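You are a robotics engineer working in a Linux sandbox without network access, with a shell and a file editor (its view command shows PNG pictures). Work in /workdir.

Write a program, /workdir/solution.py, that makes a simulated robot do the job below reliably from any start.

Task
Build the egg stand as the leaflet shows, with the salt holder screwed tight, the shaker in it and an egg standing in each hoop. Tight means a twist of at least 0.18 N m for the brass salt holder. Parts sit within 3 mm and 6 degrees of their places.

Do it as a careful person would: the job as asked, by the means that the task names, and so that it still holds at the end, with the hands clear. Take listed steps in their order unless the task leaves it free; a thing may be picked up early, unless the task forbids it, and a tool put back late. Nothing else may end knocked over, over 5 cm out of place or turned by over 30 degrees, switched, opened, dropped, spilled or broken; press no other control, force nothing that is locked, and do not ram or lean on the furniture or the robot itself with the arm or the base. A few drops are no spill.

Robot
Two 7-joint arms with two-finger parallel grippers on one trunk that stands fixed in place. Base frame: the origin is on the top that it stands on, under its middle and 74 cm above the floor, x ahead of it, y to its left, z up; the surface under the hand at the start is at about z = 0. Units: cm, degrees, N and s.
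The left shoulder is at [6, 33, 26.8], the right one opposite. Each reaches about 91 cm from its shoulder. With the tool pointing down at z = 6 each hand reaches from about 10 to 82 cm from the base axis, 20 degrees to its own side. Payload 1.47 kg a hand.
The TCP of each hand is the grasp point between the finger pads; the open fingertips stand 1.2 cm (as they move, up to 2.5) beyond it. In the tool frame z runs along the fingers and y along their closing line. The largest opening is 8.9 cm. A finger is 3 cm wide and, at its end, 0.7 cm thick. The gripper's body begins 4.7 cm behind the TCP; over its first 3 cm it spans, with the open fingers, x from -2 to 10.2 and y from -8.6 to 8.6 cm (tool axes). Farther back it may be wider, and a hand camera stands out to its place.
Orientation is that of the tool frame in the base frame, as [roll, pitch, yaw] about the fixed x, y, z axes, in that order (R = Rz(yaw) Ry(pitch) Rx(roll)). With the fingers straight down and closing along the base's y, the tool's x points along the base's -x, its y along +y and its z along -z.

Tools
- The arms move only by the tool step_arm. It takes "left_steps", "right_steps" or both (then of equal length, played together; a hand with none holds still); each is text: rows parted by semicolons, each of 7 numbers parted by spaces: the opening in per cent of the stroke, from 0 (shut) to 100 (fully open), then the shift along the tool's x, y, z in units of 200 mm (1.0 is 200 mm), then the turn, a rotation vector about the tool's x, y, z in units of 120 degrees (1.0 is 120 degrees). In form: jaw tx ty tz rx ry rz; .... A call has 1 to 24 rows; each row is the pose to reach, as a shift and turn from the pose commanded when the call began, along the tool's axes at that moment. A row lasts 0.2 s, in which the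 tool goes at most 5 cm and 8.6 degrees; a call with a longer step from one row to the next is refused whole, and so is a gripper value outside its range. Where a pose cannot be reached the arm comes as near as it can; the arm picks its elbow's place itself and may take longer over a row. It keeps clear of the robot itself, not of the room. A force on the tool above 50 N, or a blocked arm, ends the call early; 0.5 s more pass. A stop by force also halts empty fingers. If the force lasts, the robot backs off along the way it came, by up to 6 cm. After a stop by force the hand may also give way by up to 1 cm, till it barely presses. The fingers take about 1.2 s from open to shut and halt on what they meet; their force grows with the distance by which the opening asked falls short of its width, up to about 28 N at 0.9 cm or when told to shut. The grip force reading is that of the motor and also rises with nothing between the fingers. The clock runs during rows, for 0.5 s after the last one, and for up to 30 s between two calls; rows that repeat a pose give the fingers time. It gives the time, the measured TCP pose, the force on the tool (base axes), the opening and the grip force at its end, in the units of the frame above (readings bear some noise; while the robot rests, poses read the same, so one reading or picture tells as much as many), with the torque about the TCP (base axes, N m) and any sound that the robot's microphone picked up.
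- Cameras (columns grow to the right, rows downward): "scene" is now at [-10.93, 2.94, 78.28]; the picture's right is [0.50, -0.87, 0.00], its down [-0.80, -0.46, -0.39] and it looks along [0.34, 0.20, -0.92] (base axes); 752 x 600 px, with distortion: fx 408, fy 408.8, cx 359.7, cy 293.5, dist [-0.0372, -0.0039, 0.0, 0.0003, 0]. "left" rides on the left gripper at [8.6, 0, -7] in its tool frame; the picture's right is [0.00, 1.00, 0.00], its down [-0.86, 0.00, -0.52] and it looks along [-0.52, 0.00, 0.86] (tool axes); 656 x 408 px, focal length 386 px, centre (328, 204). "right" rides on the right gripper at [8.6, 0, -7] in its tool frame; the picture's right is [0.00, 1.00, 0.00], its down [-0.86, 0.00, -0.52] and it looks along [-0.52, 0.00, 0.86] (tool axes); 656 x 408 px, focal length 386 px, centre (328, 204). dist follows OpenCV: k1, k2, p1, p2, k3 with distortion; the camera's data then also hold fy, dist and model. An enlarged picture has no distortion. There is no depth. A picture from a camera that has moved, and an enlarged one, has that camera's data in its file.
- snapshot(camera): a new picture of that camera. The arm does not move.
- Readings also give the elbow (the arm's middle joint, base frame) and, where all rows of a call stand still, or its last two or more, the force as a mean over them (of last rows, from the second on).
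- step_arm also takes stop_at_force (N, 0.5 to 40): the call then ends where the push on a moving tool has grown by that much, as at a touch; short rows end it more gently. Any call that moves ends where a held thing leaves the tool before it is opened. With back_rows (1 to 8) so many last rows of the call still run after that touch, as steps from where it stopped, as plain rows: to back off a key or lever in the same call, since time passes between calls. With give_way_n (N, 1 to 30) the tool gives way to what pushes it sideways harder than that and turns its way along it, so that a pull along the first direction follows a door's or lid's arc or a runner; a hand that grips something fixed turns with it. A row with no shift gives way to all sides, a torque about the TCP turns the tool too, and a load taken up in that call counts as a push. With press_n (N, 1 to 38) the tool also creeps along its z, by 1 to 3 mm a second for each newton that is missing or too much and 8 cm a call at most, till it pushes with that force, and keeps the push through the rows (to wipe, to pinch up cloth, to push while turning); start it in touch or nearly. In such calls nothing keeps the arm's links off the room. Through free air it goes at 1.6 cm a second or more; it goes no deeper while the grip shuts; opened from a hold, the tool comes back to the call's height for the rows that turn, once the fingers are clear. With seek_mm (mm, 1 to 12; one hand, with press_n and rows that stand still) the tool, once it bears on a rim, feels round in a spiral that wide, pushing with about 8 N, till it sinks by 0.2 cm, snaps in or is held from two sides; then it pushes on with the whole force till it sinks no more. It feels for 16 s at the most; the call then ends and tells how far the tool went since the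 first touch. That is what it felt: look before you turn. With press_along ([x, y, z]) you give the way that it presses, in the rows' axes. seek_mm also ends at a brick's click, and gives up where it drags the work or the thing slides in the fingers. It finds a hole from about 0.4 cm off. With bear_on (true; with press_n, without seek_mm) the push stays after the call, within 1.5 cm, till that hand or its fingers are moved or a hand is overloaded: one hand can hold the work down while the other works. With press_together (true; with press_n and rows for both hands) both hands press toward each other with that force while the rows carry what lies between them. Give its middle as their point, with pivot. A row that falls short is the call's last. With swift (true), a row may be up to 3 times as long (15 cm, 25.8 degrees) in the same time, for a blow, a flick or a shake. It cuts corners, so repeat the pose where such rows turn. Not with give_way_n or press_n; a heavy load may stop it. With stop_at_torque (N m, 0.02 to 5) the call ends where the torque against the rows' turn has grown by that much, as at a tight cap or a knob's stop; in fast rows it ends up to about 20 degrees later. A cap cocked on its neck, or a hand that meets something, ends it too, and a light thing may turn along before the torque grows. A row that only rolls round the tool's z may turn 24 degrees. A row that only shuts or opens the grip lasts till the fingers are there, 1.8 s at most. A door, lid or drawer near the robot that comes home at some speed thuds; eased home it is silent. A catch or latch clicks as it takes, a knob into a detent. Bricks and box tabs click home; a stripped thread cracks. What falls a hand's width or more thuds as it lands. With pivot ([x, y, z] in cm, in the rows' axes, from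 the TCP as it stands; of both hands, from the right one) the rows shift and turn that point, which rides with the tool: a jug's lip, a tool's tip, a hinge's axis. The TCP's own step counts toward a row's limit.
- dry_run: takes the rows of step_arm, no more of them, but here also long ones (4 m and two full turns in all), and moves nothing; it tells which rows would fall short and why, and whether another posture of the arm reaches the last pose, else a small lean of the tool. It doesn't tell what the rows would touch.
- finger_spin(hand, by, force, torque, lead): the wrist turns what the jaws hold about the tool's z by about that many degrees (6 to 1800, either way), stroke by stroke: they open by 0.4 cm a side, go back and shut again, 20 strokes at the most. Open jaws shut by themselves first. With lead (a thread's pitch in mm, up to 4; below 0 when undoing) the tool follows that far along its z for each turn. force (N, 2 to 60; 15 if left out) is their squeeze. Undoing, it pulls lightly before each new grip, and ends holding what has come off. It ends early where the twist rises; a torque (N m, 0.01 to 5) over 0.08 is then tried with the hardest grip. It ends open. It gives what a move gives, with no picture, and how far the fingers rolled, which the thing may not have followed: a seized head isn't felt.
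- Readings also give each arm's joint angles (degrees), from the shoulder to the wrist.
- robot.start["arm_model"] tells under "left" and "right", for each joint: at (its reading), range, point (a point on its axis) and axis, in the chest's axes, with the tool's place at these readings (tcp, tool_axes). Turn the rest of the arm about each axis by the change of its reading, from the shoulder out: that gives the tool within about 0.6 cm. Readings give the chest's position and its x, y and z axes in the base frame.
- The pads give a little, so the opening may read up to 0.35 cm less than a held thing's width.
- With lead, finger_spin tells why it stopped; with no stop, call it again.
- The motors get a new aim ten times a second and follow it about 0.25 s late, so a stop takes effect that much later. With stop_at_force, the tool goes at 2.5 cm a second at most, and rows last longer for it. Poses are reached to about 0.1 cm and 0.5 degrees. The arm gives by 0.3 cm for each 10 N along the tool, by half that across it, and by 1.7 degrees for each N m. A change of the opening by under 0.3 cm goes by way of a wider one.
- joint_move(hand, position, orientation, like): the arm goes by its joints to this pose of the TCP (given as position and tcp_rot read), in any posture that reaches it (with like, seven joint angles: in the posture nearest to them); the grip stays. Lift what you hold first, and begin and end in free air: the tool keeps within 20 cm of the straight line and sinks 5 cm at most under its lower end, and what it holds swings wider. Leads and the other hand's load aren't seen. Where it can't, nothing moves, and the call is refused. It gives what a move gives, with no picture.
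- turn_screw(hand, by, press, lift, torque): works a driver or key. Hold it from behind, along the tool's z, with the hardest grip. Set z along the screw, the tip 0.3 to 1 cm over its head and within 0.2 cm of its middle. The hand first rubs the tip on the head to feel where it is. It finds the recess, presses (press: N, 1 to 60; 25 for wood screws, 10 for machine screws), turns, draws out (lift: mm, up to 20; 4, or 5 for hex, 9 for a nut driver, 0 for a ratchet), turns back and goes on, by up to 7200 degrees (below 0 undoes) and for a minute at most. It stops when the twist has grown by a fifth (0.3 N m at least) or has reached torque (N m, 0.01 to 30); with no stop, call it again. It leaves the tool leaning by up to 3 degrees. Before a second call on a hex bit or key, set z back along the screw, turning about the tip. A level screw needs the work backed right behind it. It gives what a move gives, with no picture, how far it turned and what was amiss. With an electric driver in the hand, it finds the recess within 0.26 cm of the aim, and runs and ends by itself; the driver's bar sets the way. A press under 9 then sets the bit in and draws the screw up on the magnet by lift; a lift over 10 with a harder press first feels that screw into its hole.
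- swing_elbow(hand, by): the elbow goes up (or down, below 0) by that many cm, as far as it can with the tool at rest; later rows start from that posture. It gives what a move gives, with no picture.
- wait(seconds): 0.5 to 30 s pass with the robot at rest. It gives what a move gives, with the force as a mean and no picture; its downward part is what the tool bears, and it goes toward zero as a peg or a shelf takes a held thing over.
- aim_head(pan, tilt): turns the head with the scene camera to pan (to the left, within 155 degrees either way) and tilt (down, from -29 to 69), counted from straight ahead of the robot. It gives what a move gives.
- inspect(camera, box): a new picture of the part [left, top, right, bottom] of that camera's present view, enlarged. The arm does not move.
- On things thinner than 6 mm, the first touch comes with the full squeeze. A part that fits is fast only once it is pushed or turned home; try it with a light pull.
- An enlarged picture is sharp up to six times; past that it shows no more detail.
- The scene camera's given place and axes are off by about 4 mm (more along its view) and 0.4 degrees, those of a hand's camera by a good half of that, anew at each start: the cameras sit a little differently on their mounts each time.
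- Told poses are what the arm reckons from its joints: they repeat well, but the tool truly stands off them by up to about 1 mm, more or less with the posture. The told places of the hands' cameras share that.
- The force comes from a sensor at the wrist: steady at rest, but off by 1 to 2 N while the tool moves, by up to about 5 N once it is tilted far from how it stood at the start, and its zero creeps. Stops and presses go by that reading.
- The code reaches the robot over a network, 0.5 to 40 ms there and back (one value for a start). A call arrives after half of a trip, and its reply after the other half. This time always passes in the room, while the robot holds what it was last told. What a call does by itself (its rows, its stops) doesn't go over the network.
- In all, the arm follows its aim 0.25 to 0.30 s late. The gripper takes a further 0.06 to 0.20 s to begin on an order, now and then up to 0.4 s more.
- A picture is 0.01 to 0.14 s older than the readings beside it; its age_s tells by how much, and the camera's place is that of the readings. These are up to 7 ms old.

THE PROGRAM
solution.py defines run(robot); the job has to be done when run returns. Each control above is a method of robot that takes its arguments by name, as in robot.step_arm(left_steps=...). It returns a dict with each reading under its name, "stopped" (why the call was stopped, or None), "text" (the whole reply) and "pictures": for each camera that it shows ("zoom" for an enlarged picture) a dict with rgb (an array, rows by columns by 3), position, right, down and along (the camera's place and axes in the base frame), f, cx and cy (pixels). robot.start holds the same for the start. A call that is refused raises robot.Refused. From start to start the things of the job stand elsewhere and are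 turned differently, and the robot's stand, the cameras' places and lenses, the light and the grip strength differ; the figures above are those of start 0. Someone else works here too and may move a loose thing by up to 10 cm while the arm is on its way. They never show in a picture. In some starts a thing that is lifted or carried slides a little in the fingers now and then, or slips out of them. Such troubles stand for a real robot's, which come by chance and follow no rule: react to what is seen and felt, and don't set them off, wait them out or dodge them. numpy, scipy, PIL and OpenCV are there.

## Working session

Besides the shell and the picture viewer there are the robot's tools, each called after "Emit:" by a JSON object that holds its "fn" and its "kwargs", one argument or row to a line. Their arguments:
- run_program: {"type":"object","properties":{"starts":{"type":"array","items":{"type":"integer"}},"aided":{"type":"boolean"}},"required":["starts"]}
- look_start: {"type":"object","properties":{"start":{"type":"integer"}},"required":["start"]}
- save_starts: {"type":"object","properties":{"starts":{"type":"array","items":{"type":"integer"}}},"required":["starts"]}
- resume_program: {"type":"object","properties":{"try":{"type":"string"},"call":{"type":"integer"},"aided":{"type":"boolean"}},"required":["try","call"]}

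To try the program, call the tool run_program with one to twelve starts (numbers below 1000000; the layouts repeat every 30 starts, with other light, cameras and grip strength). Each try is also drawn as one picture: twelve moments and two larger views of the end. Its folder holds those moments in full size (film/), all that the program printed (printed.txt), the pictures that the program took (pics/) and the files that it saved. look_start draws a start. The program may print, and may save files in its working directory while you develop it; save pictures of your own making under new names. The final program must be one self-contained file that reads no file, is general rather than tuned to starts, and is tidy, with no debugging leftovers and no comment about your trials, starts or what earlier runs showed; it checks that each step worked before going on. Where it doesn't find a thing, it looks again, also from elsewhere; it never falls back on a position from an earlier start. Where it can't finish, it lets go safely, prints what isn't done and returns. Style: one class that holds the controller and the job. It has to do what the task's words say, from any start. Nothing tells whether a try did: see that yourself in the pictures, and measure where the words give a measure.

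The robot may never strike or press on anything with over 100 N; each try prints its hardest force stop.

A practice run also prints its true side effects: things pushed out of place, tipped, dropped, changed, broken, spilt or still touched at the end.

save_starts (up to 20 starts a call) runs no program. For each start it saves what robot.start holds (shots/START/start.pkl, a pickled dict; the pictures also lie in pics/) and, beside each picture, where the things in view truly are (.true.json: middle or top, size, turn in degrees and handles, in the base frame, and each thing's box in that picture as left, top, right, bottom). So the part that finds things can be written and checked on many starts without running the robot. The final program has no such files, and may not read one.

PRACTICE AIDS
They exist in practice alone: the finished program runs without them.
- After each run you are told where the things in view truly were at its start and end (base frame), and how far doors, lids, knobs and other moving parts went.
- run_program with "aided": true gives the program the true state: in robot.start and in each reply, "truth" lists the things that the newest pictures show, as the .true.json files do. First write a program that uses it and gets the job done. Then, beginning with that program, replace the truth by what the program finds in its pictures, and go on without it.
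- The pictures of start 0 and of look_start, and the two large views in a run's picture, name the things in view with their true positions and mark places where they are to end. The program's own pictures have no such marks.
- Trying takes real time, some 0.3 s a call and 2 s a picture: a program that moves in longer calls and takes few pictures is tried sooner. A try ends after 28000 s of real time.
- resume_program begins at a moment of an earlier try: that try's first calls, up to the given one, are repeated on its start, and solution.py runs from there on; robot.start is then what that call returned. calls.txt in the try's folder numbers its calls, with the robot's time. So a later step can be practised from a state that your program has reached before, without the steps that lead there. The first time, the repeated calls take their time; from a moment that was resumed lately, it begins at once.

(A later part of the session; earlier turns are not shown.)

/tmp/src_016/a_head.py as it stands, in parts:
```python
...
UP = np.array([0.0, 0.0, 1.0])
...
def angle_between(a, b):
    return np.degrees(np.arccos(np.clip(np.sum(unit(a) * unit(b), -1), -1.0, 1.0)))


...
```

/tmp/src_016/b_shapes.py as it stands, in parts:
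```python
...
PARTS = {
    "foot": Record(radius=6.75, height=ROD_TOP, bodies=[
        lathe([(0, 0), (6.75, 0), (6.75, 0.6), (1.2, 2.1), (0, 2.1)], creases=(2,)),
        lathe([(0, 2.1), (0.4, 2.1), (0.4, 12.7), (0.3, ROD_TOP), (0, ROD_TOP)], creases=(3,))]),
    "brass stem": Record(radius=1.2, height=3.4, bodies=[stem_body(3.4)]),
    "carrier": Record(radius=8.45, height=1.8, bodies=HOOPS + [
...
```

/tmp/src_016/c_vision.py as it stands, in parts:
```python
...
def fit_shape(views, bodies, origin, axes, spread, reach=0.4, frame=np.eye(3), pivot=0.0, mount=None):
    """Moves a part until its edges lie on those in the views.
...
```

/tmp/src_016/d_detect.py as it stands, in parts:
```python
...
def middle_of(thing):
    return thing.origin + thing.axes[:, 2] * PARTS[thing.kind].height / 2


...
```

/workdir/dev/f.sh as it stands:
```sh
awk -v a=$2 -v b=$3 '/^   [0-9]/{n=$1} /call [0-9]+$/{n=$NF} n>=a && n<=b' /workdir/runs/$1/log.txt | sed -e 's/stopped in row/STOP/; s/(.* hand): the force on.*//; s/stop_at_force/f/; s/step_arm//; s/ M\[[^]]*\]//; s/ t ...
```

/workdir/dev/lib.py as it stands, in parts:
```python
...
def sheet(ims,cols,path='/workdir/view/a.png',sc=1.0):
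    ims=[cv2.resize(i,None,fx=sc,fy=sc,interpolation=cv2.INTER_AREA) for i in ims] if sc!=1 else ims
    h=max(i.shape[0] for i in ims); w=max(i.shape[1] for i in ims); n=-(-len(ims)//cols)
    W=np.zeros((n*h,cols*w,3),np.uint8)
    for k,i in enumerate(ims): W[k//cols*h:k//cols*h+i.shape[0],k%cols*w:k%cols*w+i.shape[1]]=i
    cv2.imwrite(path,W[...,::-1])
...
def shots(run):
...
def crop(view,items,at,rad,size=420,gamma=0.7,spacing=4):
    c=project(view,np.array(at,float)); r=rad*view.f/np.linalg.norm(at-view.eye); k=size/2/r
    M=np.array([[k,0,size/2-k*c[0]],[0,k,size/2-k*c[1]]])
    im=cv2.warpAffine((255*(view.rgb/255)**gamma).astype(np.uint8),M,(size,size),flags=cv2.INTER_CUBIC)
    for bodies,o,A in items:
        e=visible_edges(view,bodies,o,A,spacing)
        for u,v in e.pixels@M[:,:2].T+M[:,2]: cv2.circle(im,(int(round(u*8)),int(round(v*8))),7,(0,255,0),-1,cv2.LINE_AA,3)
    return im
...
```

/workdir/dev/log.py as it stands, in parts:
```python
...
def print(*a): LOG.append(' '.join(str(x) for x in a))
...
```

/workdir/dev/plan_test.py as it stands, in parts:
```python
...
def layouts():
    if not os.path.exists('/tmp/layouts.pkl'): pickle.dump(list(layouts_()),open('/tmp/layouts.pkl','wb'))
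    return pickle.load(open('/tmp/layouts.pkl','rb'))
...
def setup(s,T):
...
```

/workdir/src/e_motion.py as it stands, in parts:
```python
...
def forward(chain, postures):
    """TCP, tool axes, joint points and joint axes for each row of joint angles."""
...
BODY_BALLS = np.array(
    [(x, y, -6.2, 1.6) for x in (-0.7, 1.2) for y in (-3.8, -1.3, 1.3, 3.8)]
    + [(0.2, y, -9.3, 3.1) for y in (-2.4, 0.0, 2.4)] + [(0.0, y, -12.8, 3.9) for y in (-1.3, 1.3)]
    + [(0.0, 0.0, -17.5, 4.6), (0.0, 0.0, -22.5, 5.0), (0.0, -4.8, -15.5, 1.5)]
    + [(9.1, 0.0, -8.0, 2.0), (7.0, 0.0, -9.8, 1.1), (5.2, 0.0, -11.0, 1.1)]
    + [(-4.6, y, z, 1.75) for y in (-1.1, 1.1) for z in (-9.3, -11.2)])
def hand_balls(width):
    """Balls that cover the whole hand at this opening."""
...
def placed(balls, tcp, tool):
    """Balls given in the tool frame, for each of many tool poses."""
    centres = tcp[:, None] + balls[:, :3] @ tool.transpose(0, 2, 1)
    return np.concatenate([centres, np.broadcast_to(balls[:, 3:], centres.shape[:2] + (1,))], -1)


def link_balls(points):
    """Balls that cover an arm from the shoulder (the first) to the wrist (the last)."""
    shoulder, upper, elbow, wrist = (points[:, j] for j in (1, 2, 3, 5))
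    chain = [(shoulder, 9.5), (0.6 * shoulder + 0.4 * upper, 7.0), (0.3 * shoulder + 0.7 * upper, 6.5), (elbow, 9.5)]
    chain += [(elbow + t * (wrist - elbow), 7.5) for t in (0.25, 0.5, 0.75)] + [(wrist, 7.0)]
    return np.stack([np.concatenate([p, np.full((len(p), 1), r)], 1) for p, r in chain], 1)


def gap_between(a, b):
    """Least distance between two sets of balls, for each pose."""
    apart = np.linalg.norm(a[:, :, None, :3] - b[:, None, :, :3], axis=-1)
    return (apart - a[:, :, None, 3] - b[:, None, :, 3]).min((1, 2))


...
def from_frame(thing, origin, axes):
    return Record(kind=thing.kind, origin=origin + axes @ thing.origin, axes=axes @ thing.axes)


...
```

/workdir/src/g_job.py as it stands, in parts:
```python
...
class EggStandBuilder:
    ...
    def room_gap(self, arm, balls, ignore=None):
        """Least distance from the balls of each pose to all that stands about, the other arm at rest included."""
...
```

View /workdir/runs/017_start27/film.png

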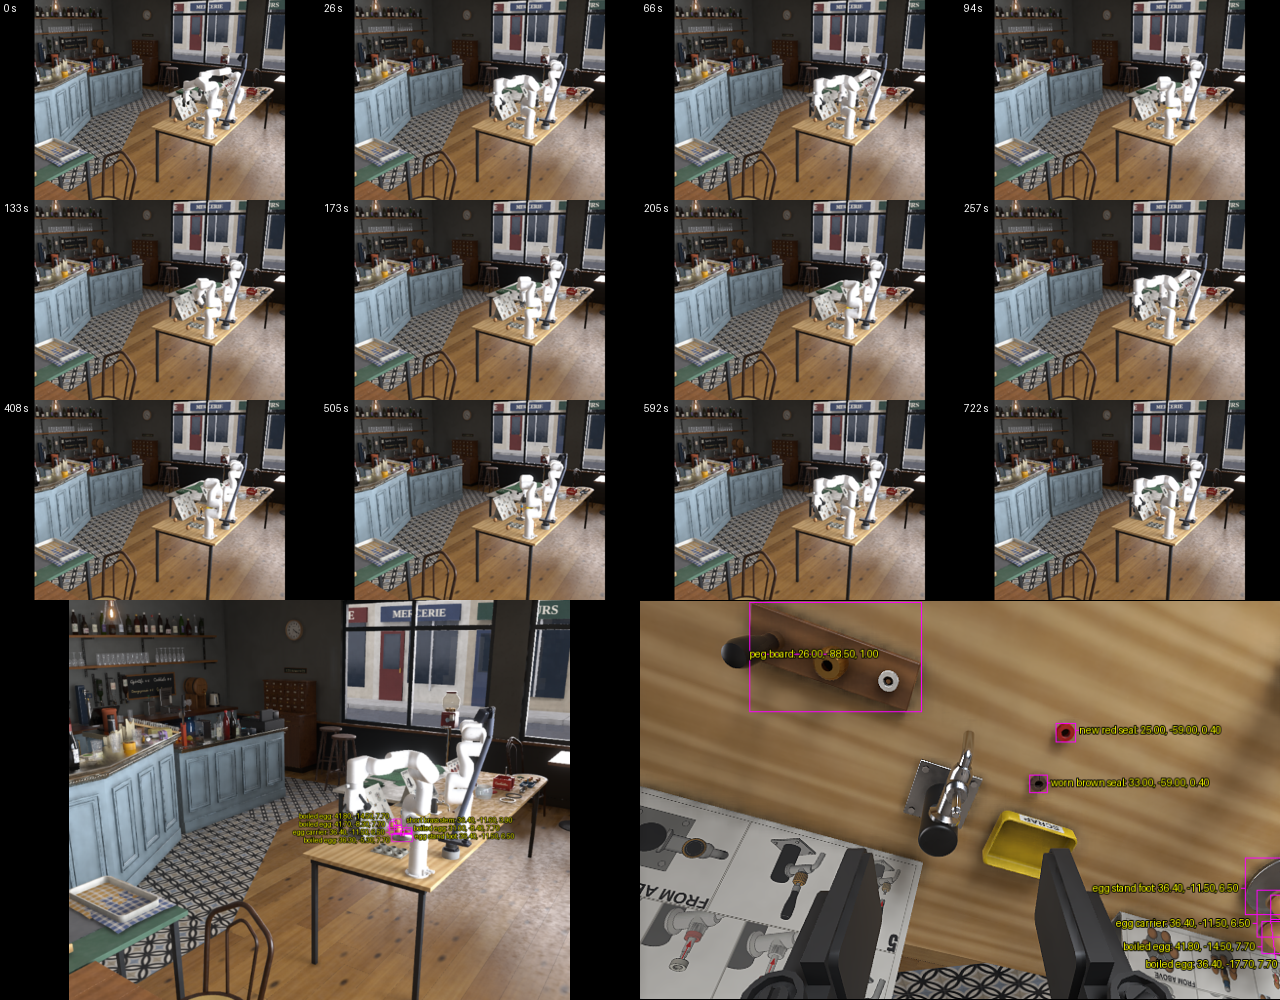

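```bash
cd /workdir && rm -f view/a.png && python3 - <<'EOF'
exec(open('dev/lib.py').read())
V=shots('017_start27')
for v in V[-2:]: print([(t['name'],t['centre'],t['tilt']) for t in v.d.truth if 'shaker' in t['name']])
ims=[(255*(v.rgb/255)**0.75).astype(np.uint8) for v in V[-2:]]
for v in shots('017_start26'):
    if v.d.by=='fetch' and 355<v.d.n<372:
        print(v.d.n,[(t['centre'],t['tilt'],t['yaw']) for t in v.d.truth if 'boiled' in t['name']]); ims.append((255*(v.rgb/255)**0.75).astype(np.uint8))
sheet(ims,2)
EOF
grep -n "PICK\|sight\|SIGHT\|STUDY\|Setback\|CARRY\|noted\|review\|REVIEW" runs/017_start26/log.txt | sed 's/  */ /g' | cut -c1-150 | awk -F: '$1>225' | head -32; bash dev/f.sh 017_start29 108 129; W=400 bash dev/f.sh 017_start71 255 263; sed -n 258,264p runs/017_start71/calls.txt | cut -c1-300
```

```text
[('blue salt shaker', [36.4, -11.5, 16.8], 0)]
[('blue salt shaker', [36.4, -11.5, 16.8], 0)]
359 [([37.7, 10.0, 7.7], 3, 57.0), ([34.9, -0.4, 7.7], 2, -96.0), ([33.3, 5.7, 7.7], 2, 77.0), ([31.5, 33.5, 3.2], 0, 52.0), ([45.3, 2.4, 7.7], 1, 10.0), ([43.7, 8.4, 7.7], 0, 174.0)]
230:CARRY [43.82 8.39 4.87] tilt 15 yaw -270 call 285
243:review 1 egg [43.81 8.38 7.66] tilt 0.5 err [ 0.11 -0.02 -0.04] truetilt 0 sup 0.98 score 0.95
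244:PICK egg [25.57 19.66 0. ] right cost 2.1 tilt -15 yaw -256 q [ 66. 15. 0. 121. 17. 34. 129.] cpu 2.4 call 296
246:sight True egg [25.46 19.74 2.83] tilt 0.0 err [ 0.16 0.04 -0.07] truetilt 0 sup 0.99 score 0.94
253:CARRY [37.83 9.97 4.82] tilt -15 yaw -135 call 308
266:review 1 egg [37.76 10.05 7.72] tilt 1.9 err [0.06 0.05 0.02] truetilt 3 sup 0.97 score 0.95
267:PICK egg [47.83 42.98 -0. ] left cost 2.1 tilt 15 yaw -46 q [ -6. 10. 0. 123. -14. 57. 136.] cpu 2.1 call 319
269:sight True egg [47.7 42.94 2.83] tilt 0.0 err [ 0.2 -0.06 -0.07] truetilt 0 sup 0.94 score 0.87
277:CARRY [35.02 -0.31 4.83] tilt 15 yaw -90 call 338
290:review 1 egg [35.17 -0.4 7.68] tilt 0.8 err [ 0.27 0. -0.02] truetilt 2 sup 0.97 score 0.95
291:PICK egg [31.72 33.49 0.05] right cost 2.8 tilt -15 yaw -214 q [63. 56. 0. 51. 16. 71. 92.] cpu 1.7 call 349
293:sight True egg [31.51 33.56 3.01] tilt 0.0 err [ 0.01 0.06 -0.19] truetilt 0 sup 0.98 score 0.98
300:CARRY [41.14 -1.96 4.92] tilt -15 yaw -255 call 369
332:Setback: the egg does not go down.
335:CARRY [41. -1.92 4.81] tilt -15 yaw -195 call 402
367:Setback: the egg does not go down.
370:CARRY [40.95 -1.95 4.78] tilt -15 yaw 75 call 435
376:Setback: the hand met something while it brought the egg.
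379:CARRY [26.75 18.25 0. ] table tilt -15 yaw 90 call 443
410:Setback: the egg does not go down.
413:CARRY [26.75 18.25 0. ] table tilt -15 yaw 90 call 476
424:PICK egg [26.76 18.27 0. ] right cost 2.6 tilt 15 yaw -210 q [ 75. 26. 0. 101. -17. 59. 115.] cpu 2.0 call 486
427:PICK egg [26.76 18.27 0. ] right cost 2.6 tilt 15 yaw -180 q [ 75. 19. 0. 113. -20. 46. 88.] cpu 2.1 call 488
429:SIGHT refuted egg [26.76 18.27 2.85] tilt 0.0 err [-1.54 -3.93 0.65] truetilt 93
430:Setback: the egg is not where it was seen.
433:REVIEW-BAD 3 egg [41.23 -1.92 7.84] tilt 1.6 err [-4.07 -4.32 0.14] truetilt 1 sup 0.39 score 0.00
434:noted egg 28,22 0.95 t93
435:PICK egg [26.03 20.75 2.31] right cost 4.1 tilt -15 yaw -150 q [63. 46. 0. 67. 8. 80. 31.] cpu 1.0 call 497
436:STUDY egg [28.4 22.19 2.15] tilt 92.5 err [ 0.1 -0.01 -0.05] truetilt 93 score 0.77
437:PICK egg [25.94 20.77 2.27] right cost 4.0 tilt -15 yaw -150 q [63. 46. 0. 67. 8. 79. 31.] cpu 1.0 call 503
439:sight True egg [28.38 22.21 2.14] tilt 92.5 err [ 0.08 0.01 -0.06] truetilt 93 sup 0.96 score 0.84
449:CARRY None tilt -15 yaw -150 call 513
 108 t203 l {'f': 5.0} p[27.52, -1.6, 17.74] F[0.5, 0.2, -0.3] w2.13 g21.5 
grip black stem [26.78 -1.74 15.78] tilt 0.1 err [-0.02 0.16 -0.02] tt 0 moved [-0.02 0.03 0.02] turned 0.0 True
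 110 t204 l {'f': 5.0} p[27.51, -1.6, 17.7] F[0.5, 0.3, 0.0] w2.13 g21.3 
 111 t205 wait l {'seconds': 0.5} p[27.51, -1.6, 17.71] F[0.53, 0.29, 0.05] w2.13 g21.5 
 112 t208 l {'f': 6.0} p[27.53, -1.59, 16.95] F[0.8, 0.5, 0.5] w2.13 g21.1 STOP 12 
 113 t209 wait l {'seconds': 0.5} p[27.53, -1.59, 16.95] F[0.77, 0.79, 0.23] w2.13 g21.8 
grip black stem [26.79 -1.76 15. ] tilt 0.1 err [-0.01 0.14 -0. ] tt 0 moved [ 0.01 -0.03 0. ] turned 0.1 True
 115 t210 l {'f': 10.0} p[27.52, -1.71, 17.07] F[0.6, 0.6, 0.0] w2.13 g21.8 
 116 t212 l {'f': 7.5} p[27.55, -1.58, 16.92] F[0.7, 0.7, 0.0] w2.13 g21.9 STOP 6 
 117 t213 wait l {'seconds': 0.5} p[27.55, -1.59, 16.94] F[0.64, 0.93, -0.23] w2.13 g21.6 
grip black stem [26.81 -1.77 14.99] tilt 0.1 err [ 0.01 0.13 -0.01] tt 0 moved [ 0. -0.01 0. ] turned 0.0 True
 119 t214 l {'f': 10.0} p[27.53, -1.69, 17.05] F[0.6, 0.8, 0.2] w2.13 g21.2 
 120 t216 l {'f': 9.0} p[27.55, -1.59, 16.91] F[0.6, 0.4, -0.2] w2.13 g21.7 STOP 6 
 121 t216 wait l {'seconds': 0.5} p[27.55, -1.6, 16.93] F[0.53, 0.57, -0.42] w2.13 g21.6 
grip black stem [26.82 -1.78 14.98] tilt 0.1 err [-0.08 0.12 -0.02] tt 0 moved [-0.01 -0.01 -0.02] turned 0.0 True
 123 t217 l {'f': 10.0} p[27.46, -1.6, 17.06] F[0.5, 0.4, 0.3] w2.13 g22.0 
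 124 t219 l {'f': 10.5} p[27.49, -1.61, 16.97] F[0.7, 0.3, 0.8] w2.13 g22.1 STOP 7 
 125 t220 wait l {'seconds': 0.5} p[27.5, -1.61, 16.97] F[0.46, 0.31, 0.93] w2.13 g21.8 
grip black stem [26.78 -1.77 15.02] tilt 0.1 err [-0.02 0.13 0.02] tt 0 moved [-0.01 0.02 -0. ] turned 0.0 True
 127 t221 l {'f': 10.0} p[27.51, -1.59, 17.06] F[0.4, 0.1, -0.1] w2.13 g21.6 
 128 t224 l {'f': 12.0} p[27.48, -1.57, 16.24] F[0.7, 0.1, 0.4] w2.13 g21.7 
 129 t225 wait l {'seconds': 0.5} p[27.48, -1.57, 16.25] F[0.57, 0.17, 0.2] w2.13 g21.6 
 257 t547 r p[20.94, -74.96, 39.99] F[-0.37, 0.19, 0.37] w6.05 g0.1 
 261 t556 joint_move r p[15.07, 13.8, 19.33] F[-0.5, -0.4, -0.9] w6.05 g0.0 stopped (left hand): the arm was blocked (arm near the other arm); the commanded pose is now th
261 POSTURE [ 80. 11. 0. 128. -5. 26. 13.] [78.3, -5.0, 1.7, 132.8, -4.8, 38.6, 11.2]
PICK egg [16.49 20.6 -0.01] right cost 1.9 tilt -15 yaw -184 q [ 72. 24. 0. 103. 17. 58. 66.] cpu 1.9 call 261
 262 t559 r p[15.13, 13.94, 19.71] F[-0.72, 0.04, 0.27] w6.05 g0.1 
sight True egg [16.45 20.58 2.84] tilt 0.0 err [-0.05 0.08 -0.06] tt 0 sup 0.95 score 0.94
258 550.3 s joint_move
259 552.8 s joint_move
260 554.7 s joint_move
261 555.8 s joint_move
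262 558.9 s step_arm
263 561.9 s joint_move
264 563.3 s joint_move
```

```bash
cd /workdir && rm -f view/a.png; bash dev/f.sh 017_start26 359 381; python3 - <<'EOF'
exec(open('dev/lib.py').read())
ims=[]
for v in shots('017_start26'):
    if v.d.n in (359,):
        ims.append(crop(v,[],np.array([31.5,33.5,3.2]),7))
    if 368<v.d.n<380 and v.d.held:
        h=from_frame(v.d.held,v.tcp,v.tool); ims.append(crop(v,[(PARTS['egg'].bodies,h.origin,h.axes)],middle_of(h),4.5))
        for sp in ([0.2,0.15,0.15,0.7,0.5,0],[0.2,0.15,0.15,6,0.5,0],[0.2,0.15,0.15,6,6,0]):
            f=fit_shape([v],PARTS['egg'].bodies,h.origin,h.axes,sp,0.3,v.tool,2.65); print(v.d.n,sp,'sup',round(f[2],2),'axis in tool',v.tool.T@f[1][:,2],'tilt',angle_between(f[1][:,2],UP).round(1))
sheet(ims,2)
EOF
cat > /tmp/g.py <<'EOF'
exec(open('dev/plan_sim.py').read().split("seeds=[")[0])
L=dict(layouts()); b=setup(11,L[11]); b.loose=[]
for a in b.arms: a.rest=b.now[a.name+'_joint angles']
arm=b.arms[1]
tcp,tool,j,_=forward(b.arms[0].chain,b.arms[0].rest); other=np.concatenate([link_balls(j),placed(BODY_BALLS[8:],tcp,tool)],1)
for q in ([78.3,-5,1.7,132.8,-4.8,38.6,11.2],[80,11,0,128,-5,26,13]):
    tcp,tool,j,_=forward(arm.chain,np.array(q,float)); print(tcp,j[0].round(),gap_between(link_balls(j),other),gap_between(placed(hand_balls(6.),tcp,tool),other),b.room_gap(arm,link_balls(j)[:,3:]))
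EOF
python3 /tmp/g.py; grep -h "blocked" runs/01[4-7]*/log.txt | cut -c1-200
```

```text
 361 t711 r p[33.27, 32.4, 12.2] F[0.5, -0.4, 0.4] w6.04 g0.0 
 362 t714 r {'f': 5.0} p[31.79, 33.34, 5.64] F[0.6, -0.3, 0.5] w6.04 g0.1 
 363 t716 r {'f': 5.0} p[31.83, 33.4, 4.22] F[0.1, -0.6, 2.2] w6.04 g0.4 
 364 t718 r p[31.9, 33.45, 4.45] F[0.82, 0.04, 4.89] w4.44 g10.7 
 365 t719 r {'f': 8.0} p[31.87, 33.38, 5.88] F[0.5, -0.3, -0.5] w4.44 g10.9 
 366 t721 r p[33.28, 32.47, 12.19] F[0.4, -0.7, -0.1] w4.44 g10.7 
CARRY [41.14 -1.96 4.92] tilt -15 yaw -255 call 369
grip egg [42.47 -6.75 14.35] tilt 0.2 err [-0.03 -0.05 0.05] tt 16 moved [-0.03 0.04 -0.02] turned 0.1 True
stand foot [39.38 4.06 6.39] tilt 0.0 err [ 0.18 -0.04 -0.11] tt 0 yaw 45.2 True [('egg stand', 0, -177.0), ('egg carri', 0, -15.0)]
 371 t731 r {'f': 6.0} p[41.15, -2.26, 15.6] F[0.7, -0.6, -0.2] w4.44 g10.8 
 372 t733 r {'f': 5.0} p[41.18, -2.28, 10.23] F[0.6, -0.1, -0.3] w4.44 g10.6 
grip egg [41.1 -2.09 9.22] tilt 0.4 err [-0. -0.19 0.22] tt 16 moved [ 0.12 -0. -0.2 ] turned 0.2 True
 374 t735 r {'f': 5.0} p[41.18, -2.16, 10.1] F[0.3, -0.2, 0.0] w4.44 g10.4 
 375 t736 wait r {'seconds': 0.5} p[41.18, -2.16, 10.1] F[0.37, -0.28, -0.16] w4.44 g10.9 
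 376 t739 r {'f': 2.0} p[41.14, -2.11, 9.17] F[0.4, -0.7, 0.4] w4.44 g11.6 STOP 14 
 377 t740 wait r {'seconds': 0.5} p[41.14, -2.11, 9.17] F[0.63, -0.61, 0.17] w4.44 g10.2 
grip egg [41.08 -2.06 8.3 ] tilt 0.1 err [ 0.08 -0.36 0.3 ] tt 15 moved [ 0.1 0.02 -0.18] turned 0.1 True
 379 t742 r {'f': 10.0} p[41.08, -2.03, 9.29] F[1.8, -2.6, 2.4] w4.44 g11.3 
 380 t743 r {'f': 2.5} p[41.01, -2.09, 9.32] F[1.7, -1.4, 0.9] w4.44 g10.8 STOP 3 
 381 t744 wait r {'seconds': 0.5} p[41.02, -2.07, 9.33] F[1.58, -2.21, 1.07] w4.44 g11.1 
grip egg [40.96 -2.04 8.48] tilt 0.2 err [ 0.06 -0.34 0.38] tt 15 moved [ 0.01 0.01 -0.02] turned 0.0 True
370 [0.2, 0.15, 0.15, 0.7, 0.5, 0] sup 0.58 axis in tool [-0.259 -0.003 -0.966] tilt 0.2
370 [0.2, 0.15, 0.15, 6, 0.5, 0] sup 0.75 axis in tool [-0.259 -0.157 -0.953] tilt 9.0
370 [0.2, 0.15, 0.15, 6, 6, 0] sup 0.76 axis in tool [-0.274 -0.156 -0.949] tilt 9.0
373 [0.2, 0.15, 0.15, 0.7, 0.5, 0] sup 0.65 axis in tool [-0.259 -0.006 -0.966] tilt 0.3
373 [0.2, 0.15, 0.15, 6, 0.5, 0] sup 0.74 axis in tool [-0.259 -0.087 -0.962] tilt 5.0
373 [0.2, 0.15, 0.15, 6, 6, 0] sup 0.76 axis in tool [-0.274 -0.095 -0.957] tilt 5.5
378 [0.2, 0.15, 0.15, 0.7, 0.5, 0] sup 0.66 axis in tool [-0.259 -0.009 -0.966] tilt 0.1
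378 [0.2, 0.15, 0.15, 6, 0.5, 0] sup 0.76 axis in tool [-0.259 -0.101 -0.961] tilt 5.3
378 [0.2, 0.15, 0.15, 6, 6, 0] sup 0.76 axis in tool [-0.248 -0.097 -0.964] tilt 5.1
[[15.084 13.831 19.427]] [[  6. -33.  27.]
 [  6. -33.  27.]
 [  5. -36.  56.]
 [  6. -30.  56.]
 [ 12.   1.  42.]
 [ 12.   1.  42.]
 [ 14.  10.  34.]] [17.915] [5.37] [5.999]
[[15.51  18.941 11.957]] [[  6. -33.  27.]
 [  6. -33.  27.]
 [  7. -28.  56.]
 [  8. -22.  55.]
 [ 13.   5.  34.]
 [ 13.   5.  34.]
 [ 14.  15.  26.]] [12.703] [3.291] [4.657]
   261 t556 joint_move r  p[15.07, 13.8, 19.33] F[-0.5, -0.4, -0.9] M[0.07, -0.04, 0.0] w6.05 g0.0 stopped (left hand): the arm was blocked (arm near the other arm); the commanded pose is now th
```

View /workdir/view/a.png

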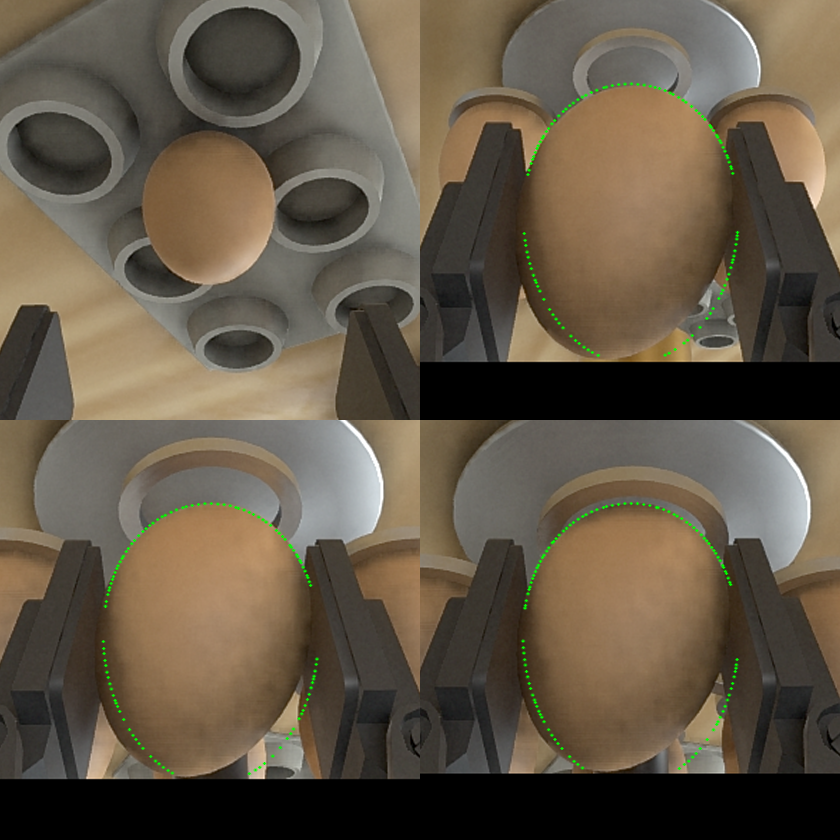

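```bash
cd /workdir && cp solution.py /tmp/solution_017.py && cat > solution.py <<'EOF'
def run(robot):
    print(robot.start["text"][:1500])
EOF
```

```text
(no output)
```

Emit:
{"fn": "resume_program", "kwargs": {
  "try": "017_start71",
  "call": 261
}}

```text
start 71: the program ran to its end; ended at 556 s after 0 calls; force stops 0; side effects: none; picture: runs/018_start71/film.png
truly, at the start (base frame, cm): egg stand foot middle [38.4, 5.2, 6.5], turned -172.0 degrees; egg carrier middle [38.7, -16.4, 0.9], turned 59.0 degrees; blue salt shaker middle [14.1, 4.4, 3.2], turned 147.0 degrees; boiled egg middle [46.9, 41.1, 2.9], turned -27.0 degrees; boiled egg middle [9.1, 15.0, 2.9], turned 34.0 degrees; boiled egg middle [16.5, 20.5, 2.9], turned -81.0 degrees; boiled egg middle [42.1, 21.8, 2.9], turned 76.0 degrees; boiled egg middle [51.5, 32.9, 2.9], turned -133.0 degrees; brass salt holder middle [21.8, 13.1, 1.8], turned 121.0 degrees; egg stand leaflet middle [61.9, 7.0, 13.3], turned -90.0 degrees; pulp egg flat middle [32.0, 33.0, 0.9], turned -90.0 degrees
truly, at the end (base frame, cm): egg stand foot middle [38.4, 5.2, 6.5], turned -172.0 degrees; short brass stem middle [38.4, 5.1, 3.9], turned 172.0 degrees; egg carrier middle [38.3, 5.2, 6.5], turned 37.0 degrees; long black stem middle [38.3, 5.2, 9.7], turned 55.0 degrees; blue salt shaker middle [38.3, 5.2, 16.8], turned 86.0 degrees; boiled egg middle [33.4, 1.5, 7.7], turned -91.0 degrees; boiled egg middle [9.1, 15.0, 2.9], turned 34.0 degrees; boiled egg middle [16.5, 20.5, 2.9], turned -81.0 degrees; boiled egg middle [32.6, 7.6, 7.7], turned 21.0 degrees; boiled egg middle [51.5, 32.9, 2.9], turned -133.0 degrees; boiled egg middle [43.3, 9.0, 7.7], turned 31.0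 degrees; brass salt holder middle [38.4, 5.2, 13.8], turned 94.0 degrees; pulp egg flat middle [32.0, 33.0, 0.9], turned -90.0 degrees
time: 555.8
left_position: [20.96, 75.0, 39.94]
left_tcp_rot: [-179.8, -0.1, 159.9]
left_force: [-0.3, 0.5, 0.5]
left_moment: [-0.09, -0.05, -0.01]
left_width: 5.13
left_finger_force: 0.1
left_joint angles: [-63.1, -4.6, -6.8, 93.7, -0.6, 91.0, 89.9]
left_elbow: [6.7, 35.8, 56.38]
right_position: [15.06, 13.8, 19.36]
right_tcp_rot: [178.7, -13.9, 72.4]
right_force: [-0.5, -0.4, -0.9]
right_moment: [0.07, -0.04, 0.0]
right_width: 6.05
right_finger_force: 0.0
right_joint angles: [78.3, -5.0, 1.7, 132.8, -4.8, 38.6, 11.2]
right_elbow: [6.4, -30.28, 56.38]
chest position: [0.01, 0.0, 26.8]
chest axes: [[1.0, 0.0, 0.0], [0.0, 1.0, 0.0], [0.0, 0.0, 1.0]]
stops so far: 1
stopped (left hand): the arm was blocked (arm near the other arm); the commanded pose is now the measured one
```

```bash
cd /workdir && ls && wc -l src/*.py
```

```text
dev
pics
runs
shots
solution.py
src
start0
view
   60 src/a_head.py
  102 src/b_shapes.py
  206 src/c_vision.py
  305 src/d_detect.py
  269 src/e_motion.py
  274 src/g_job.py
  253 src/h_look.py
  394 src/i_work.py
 1863 total
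```

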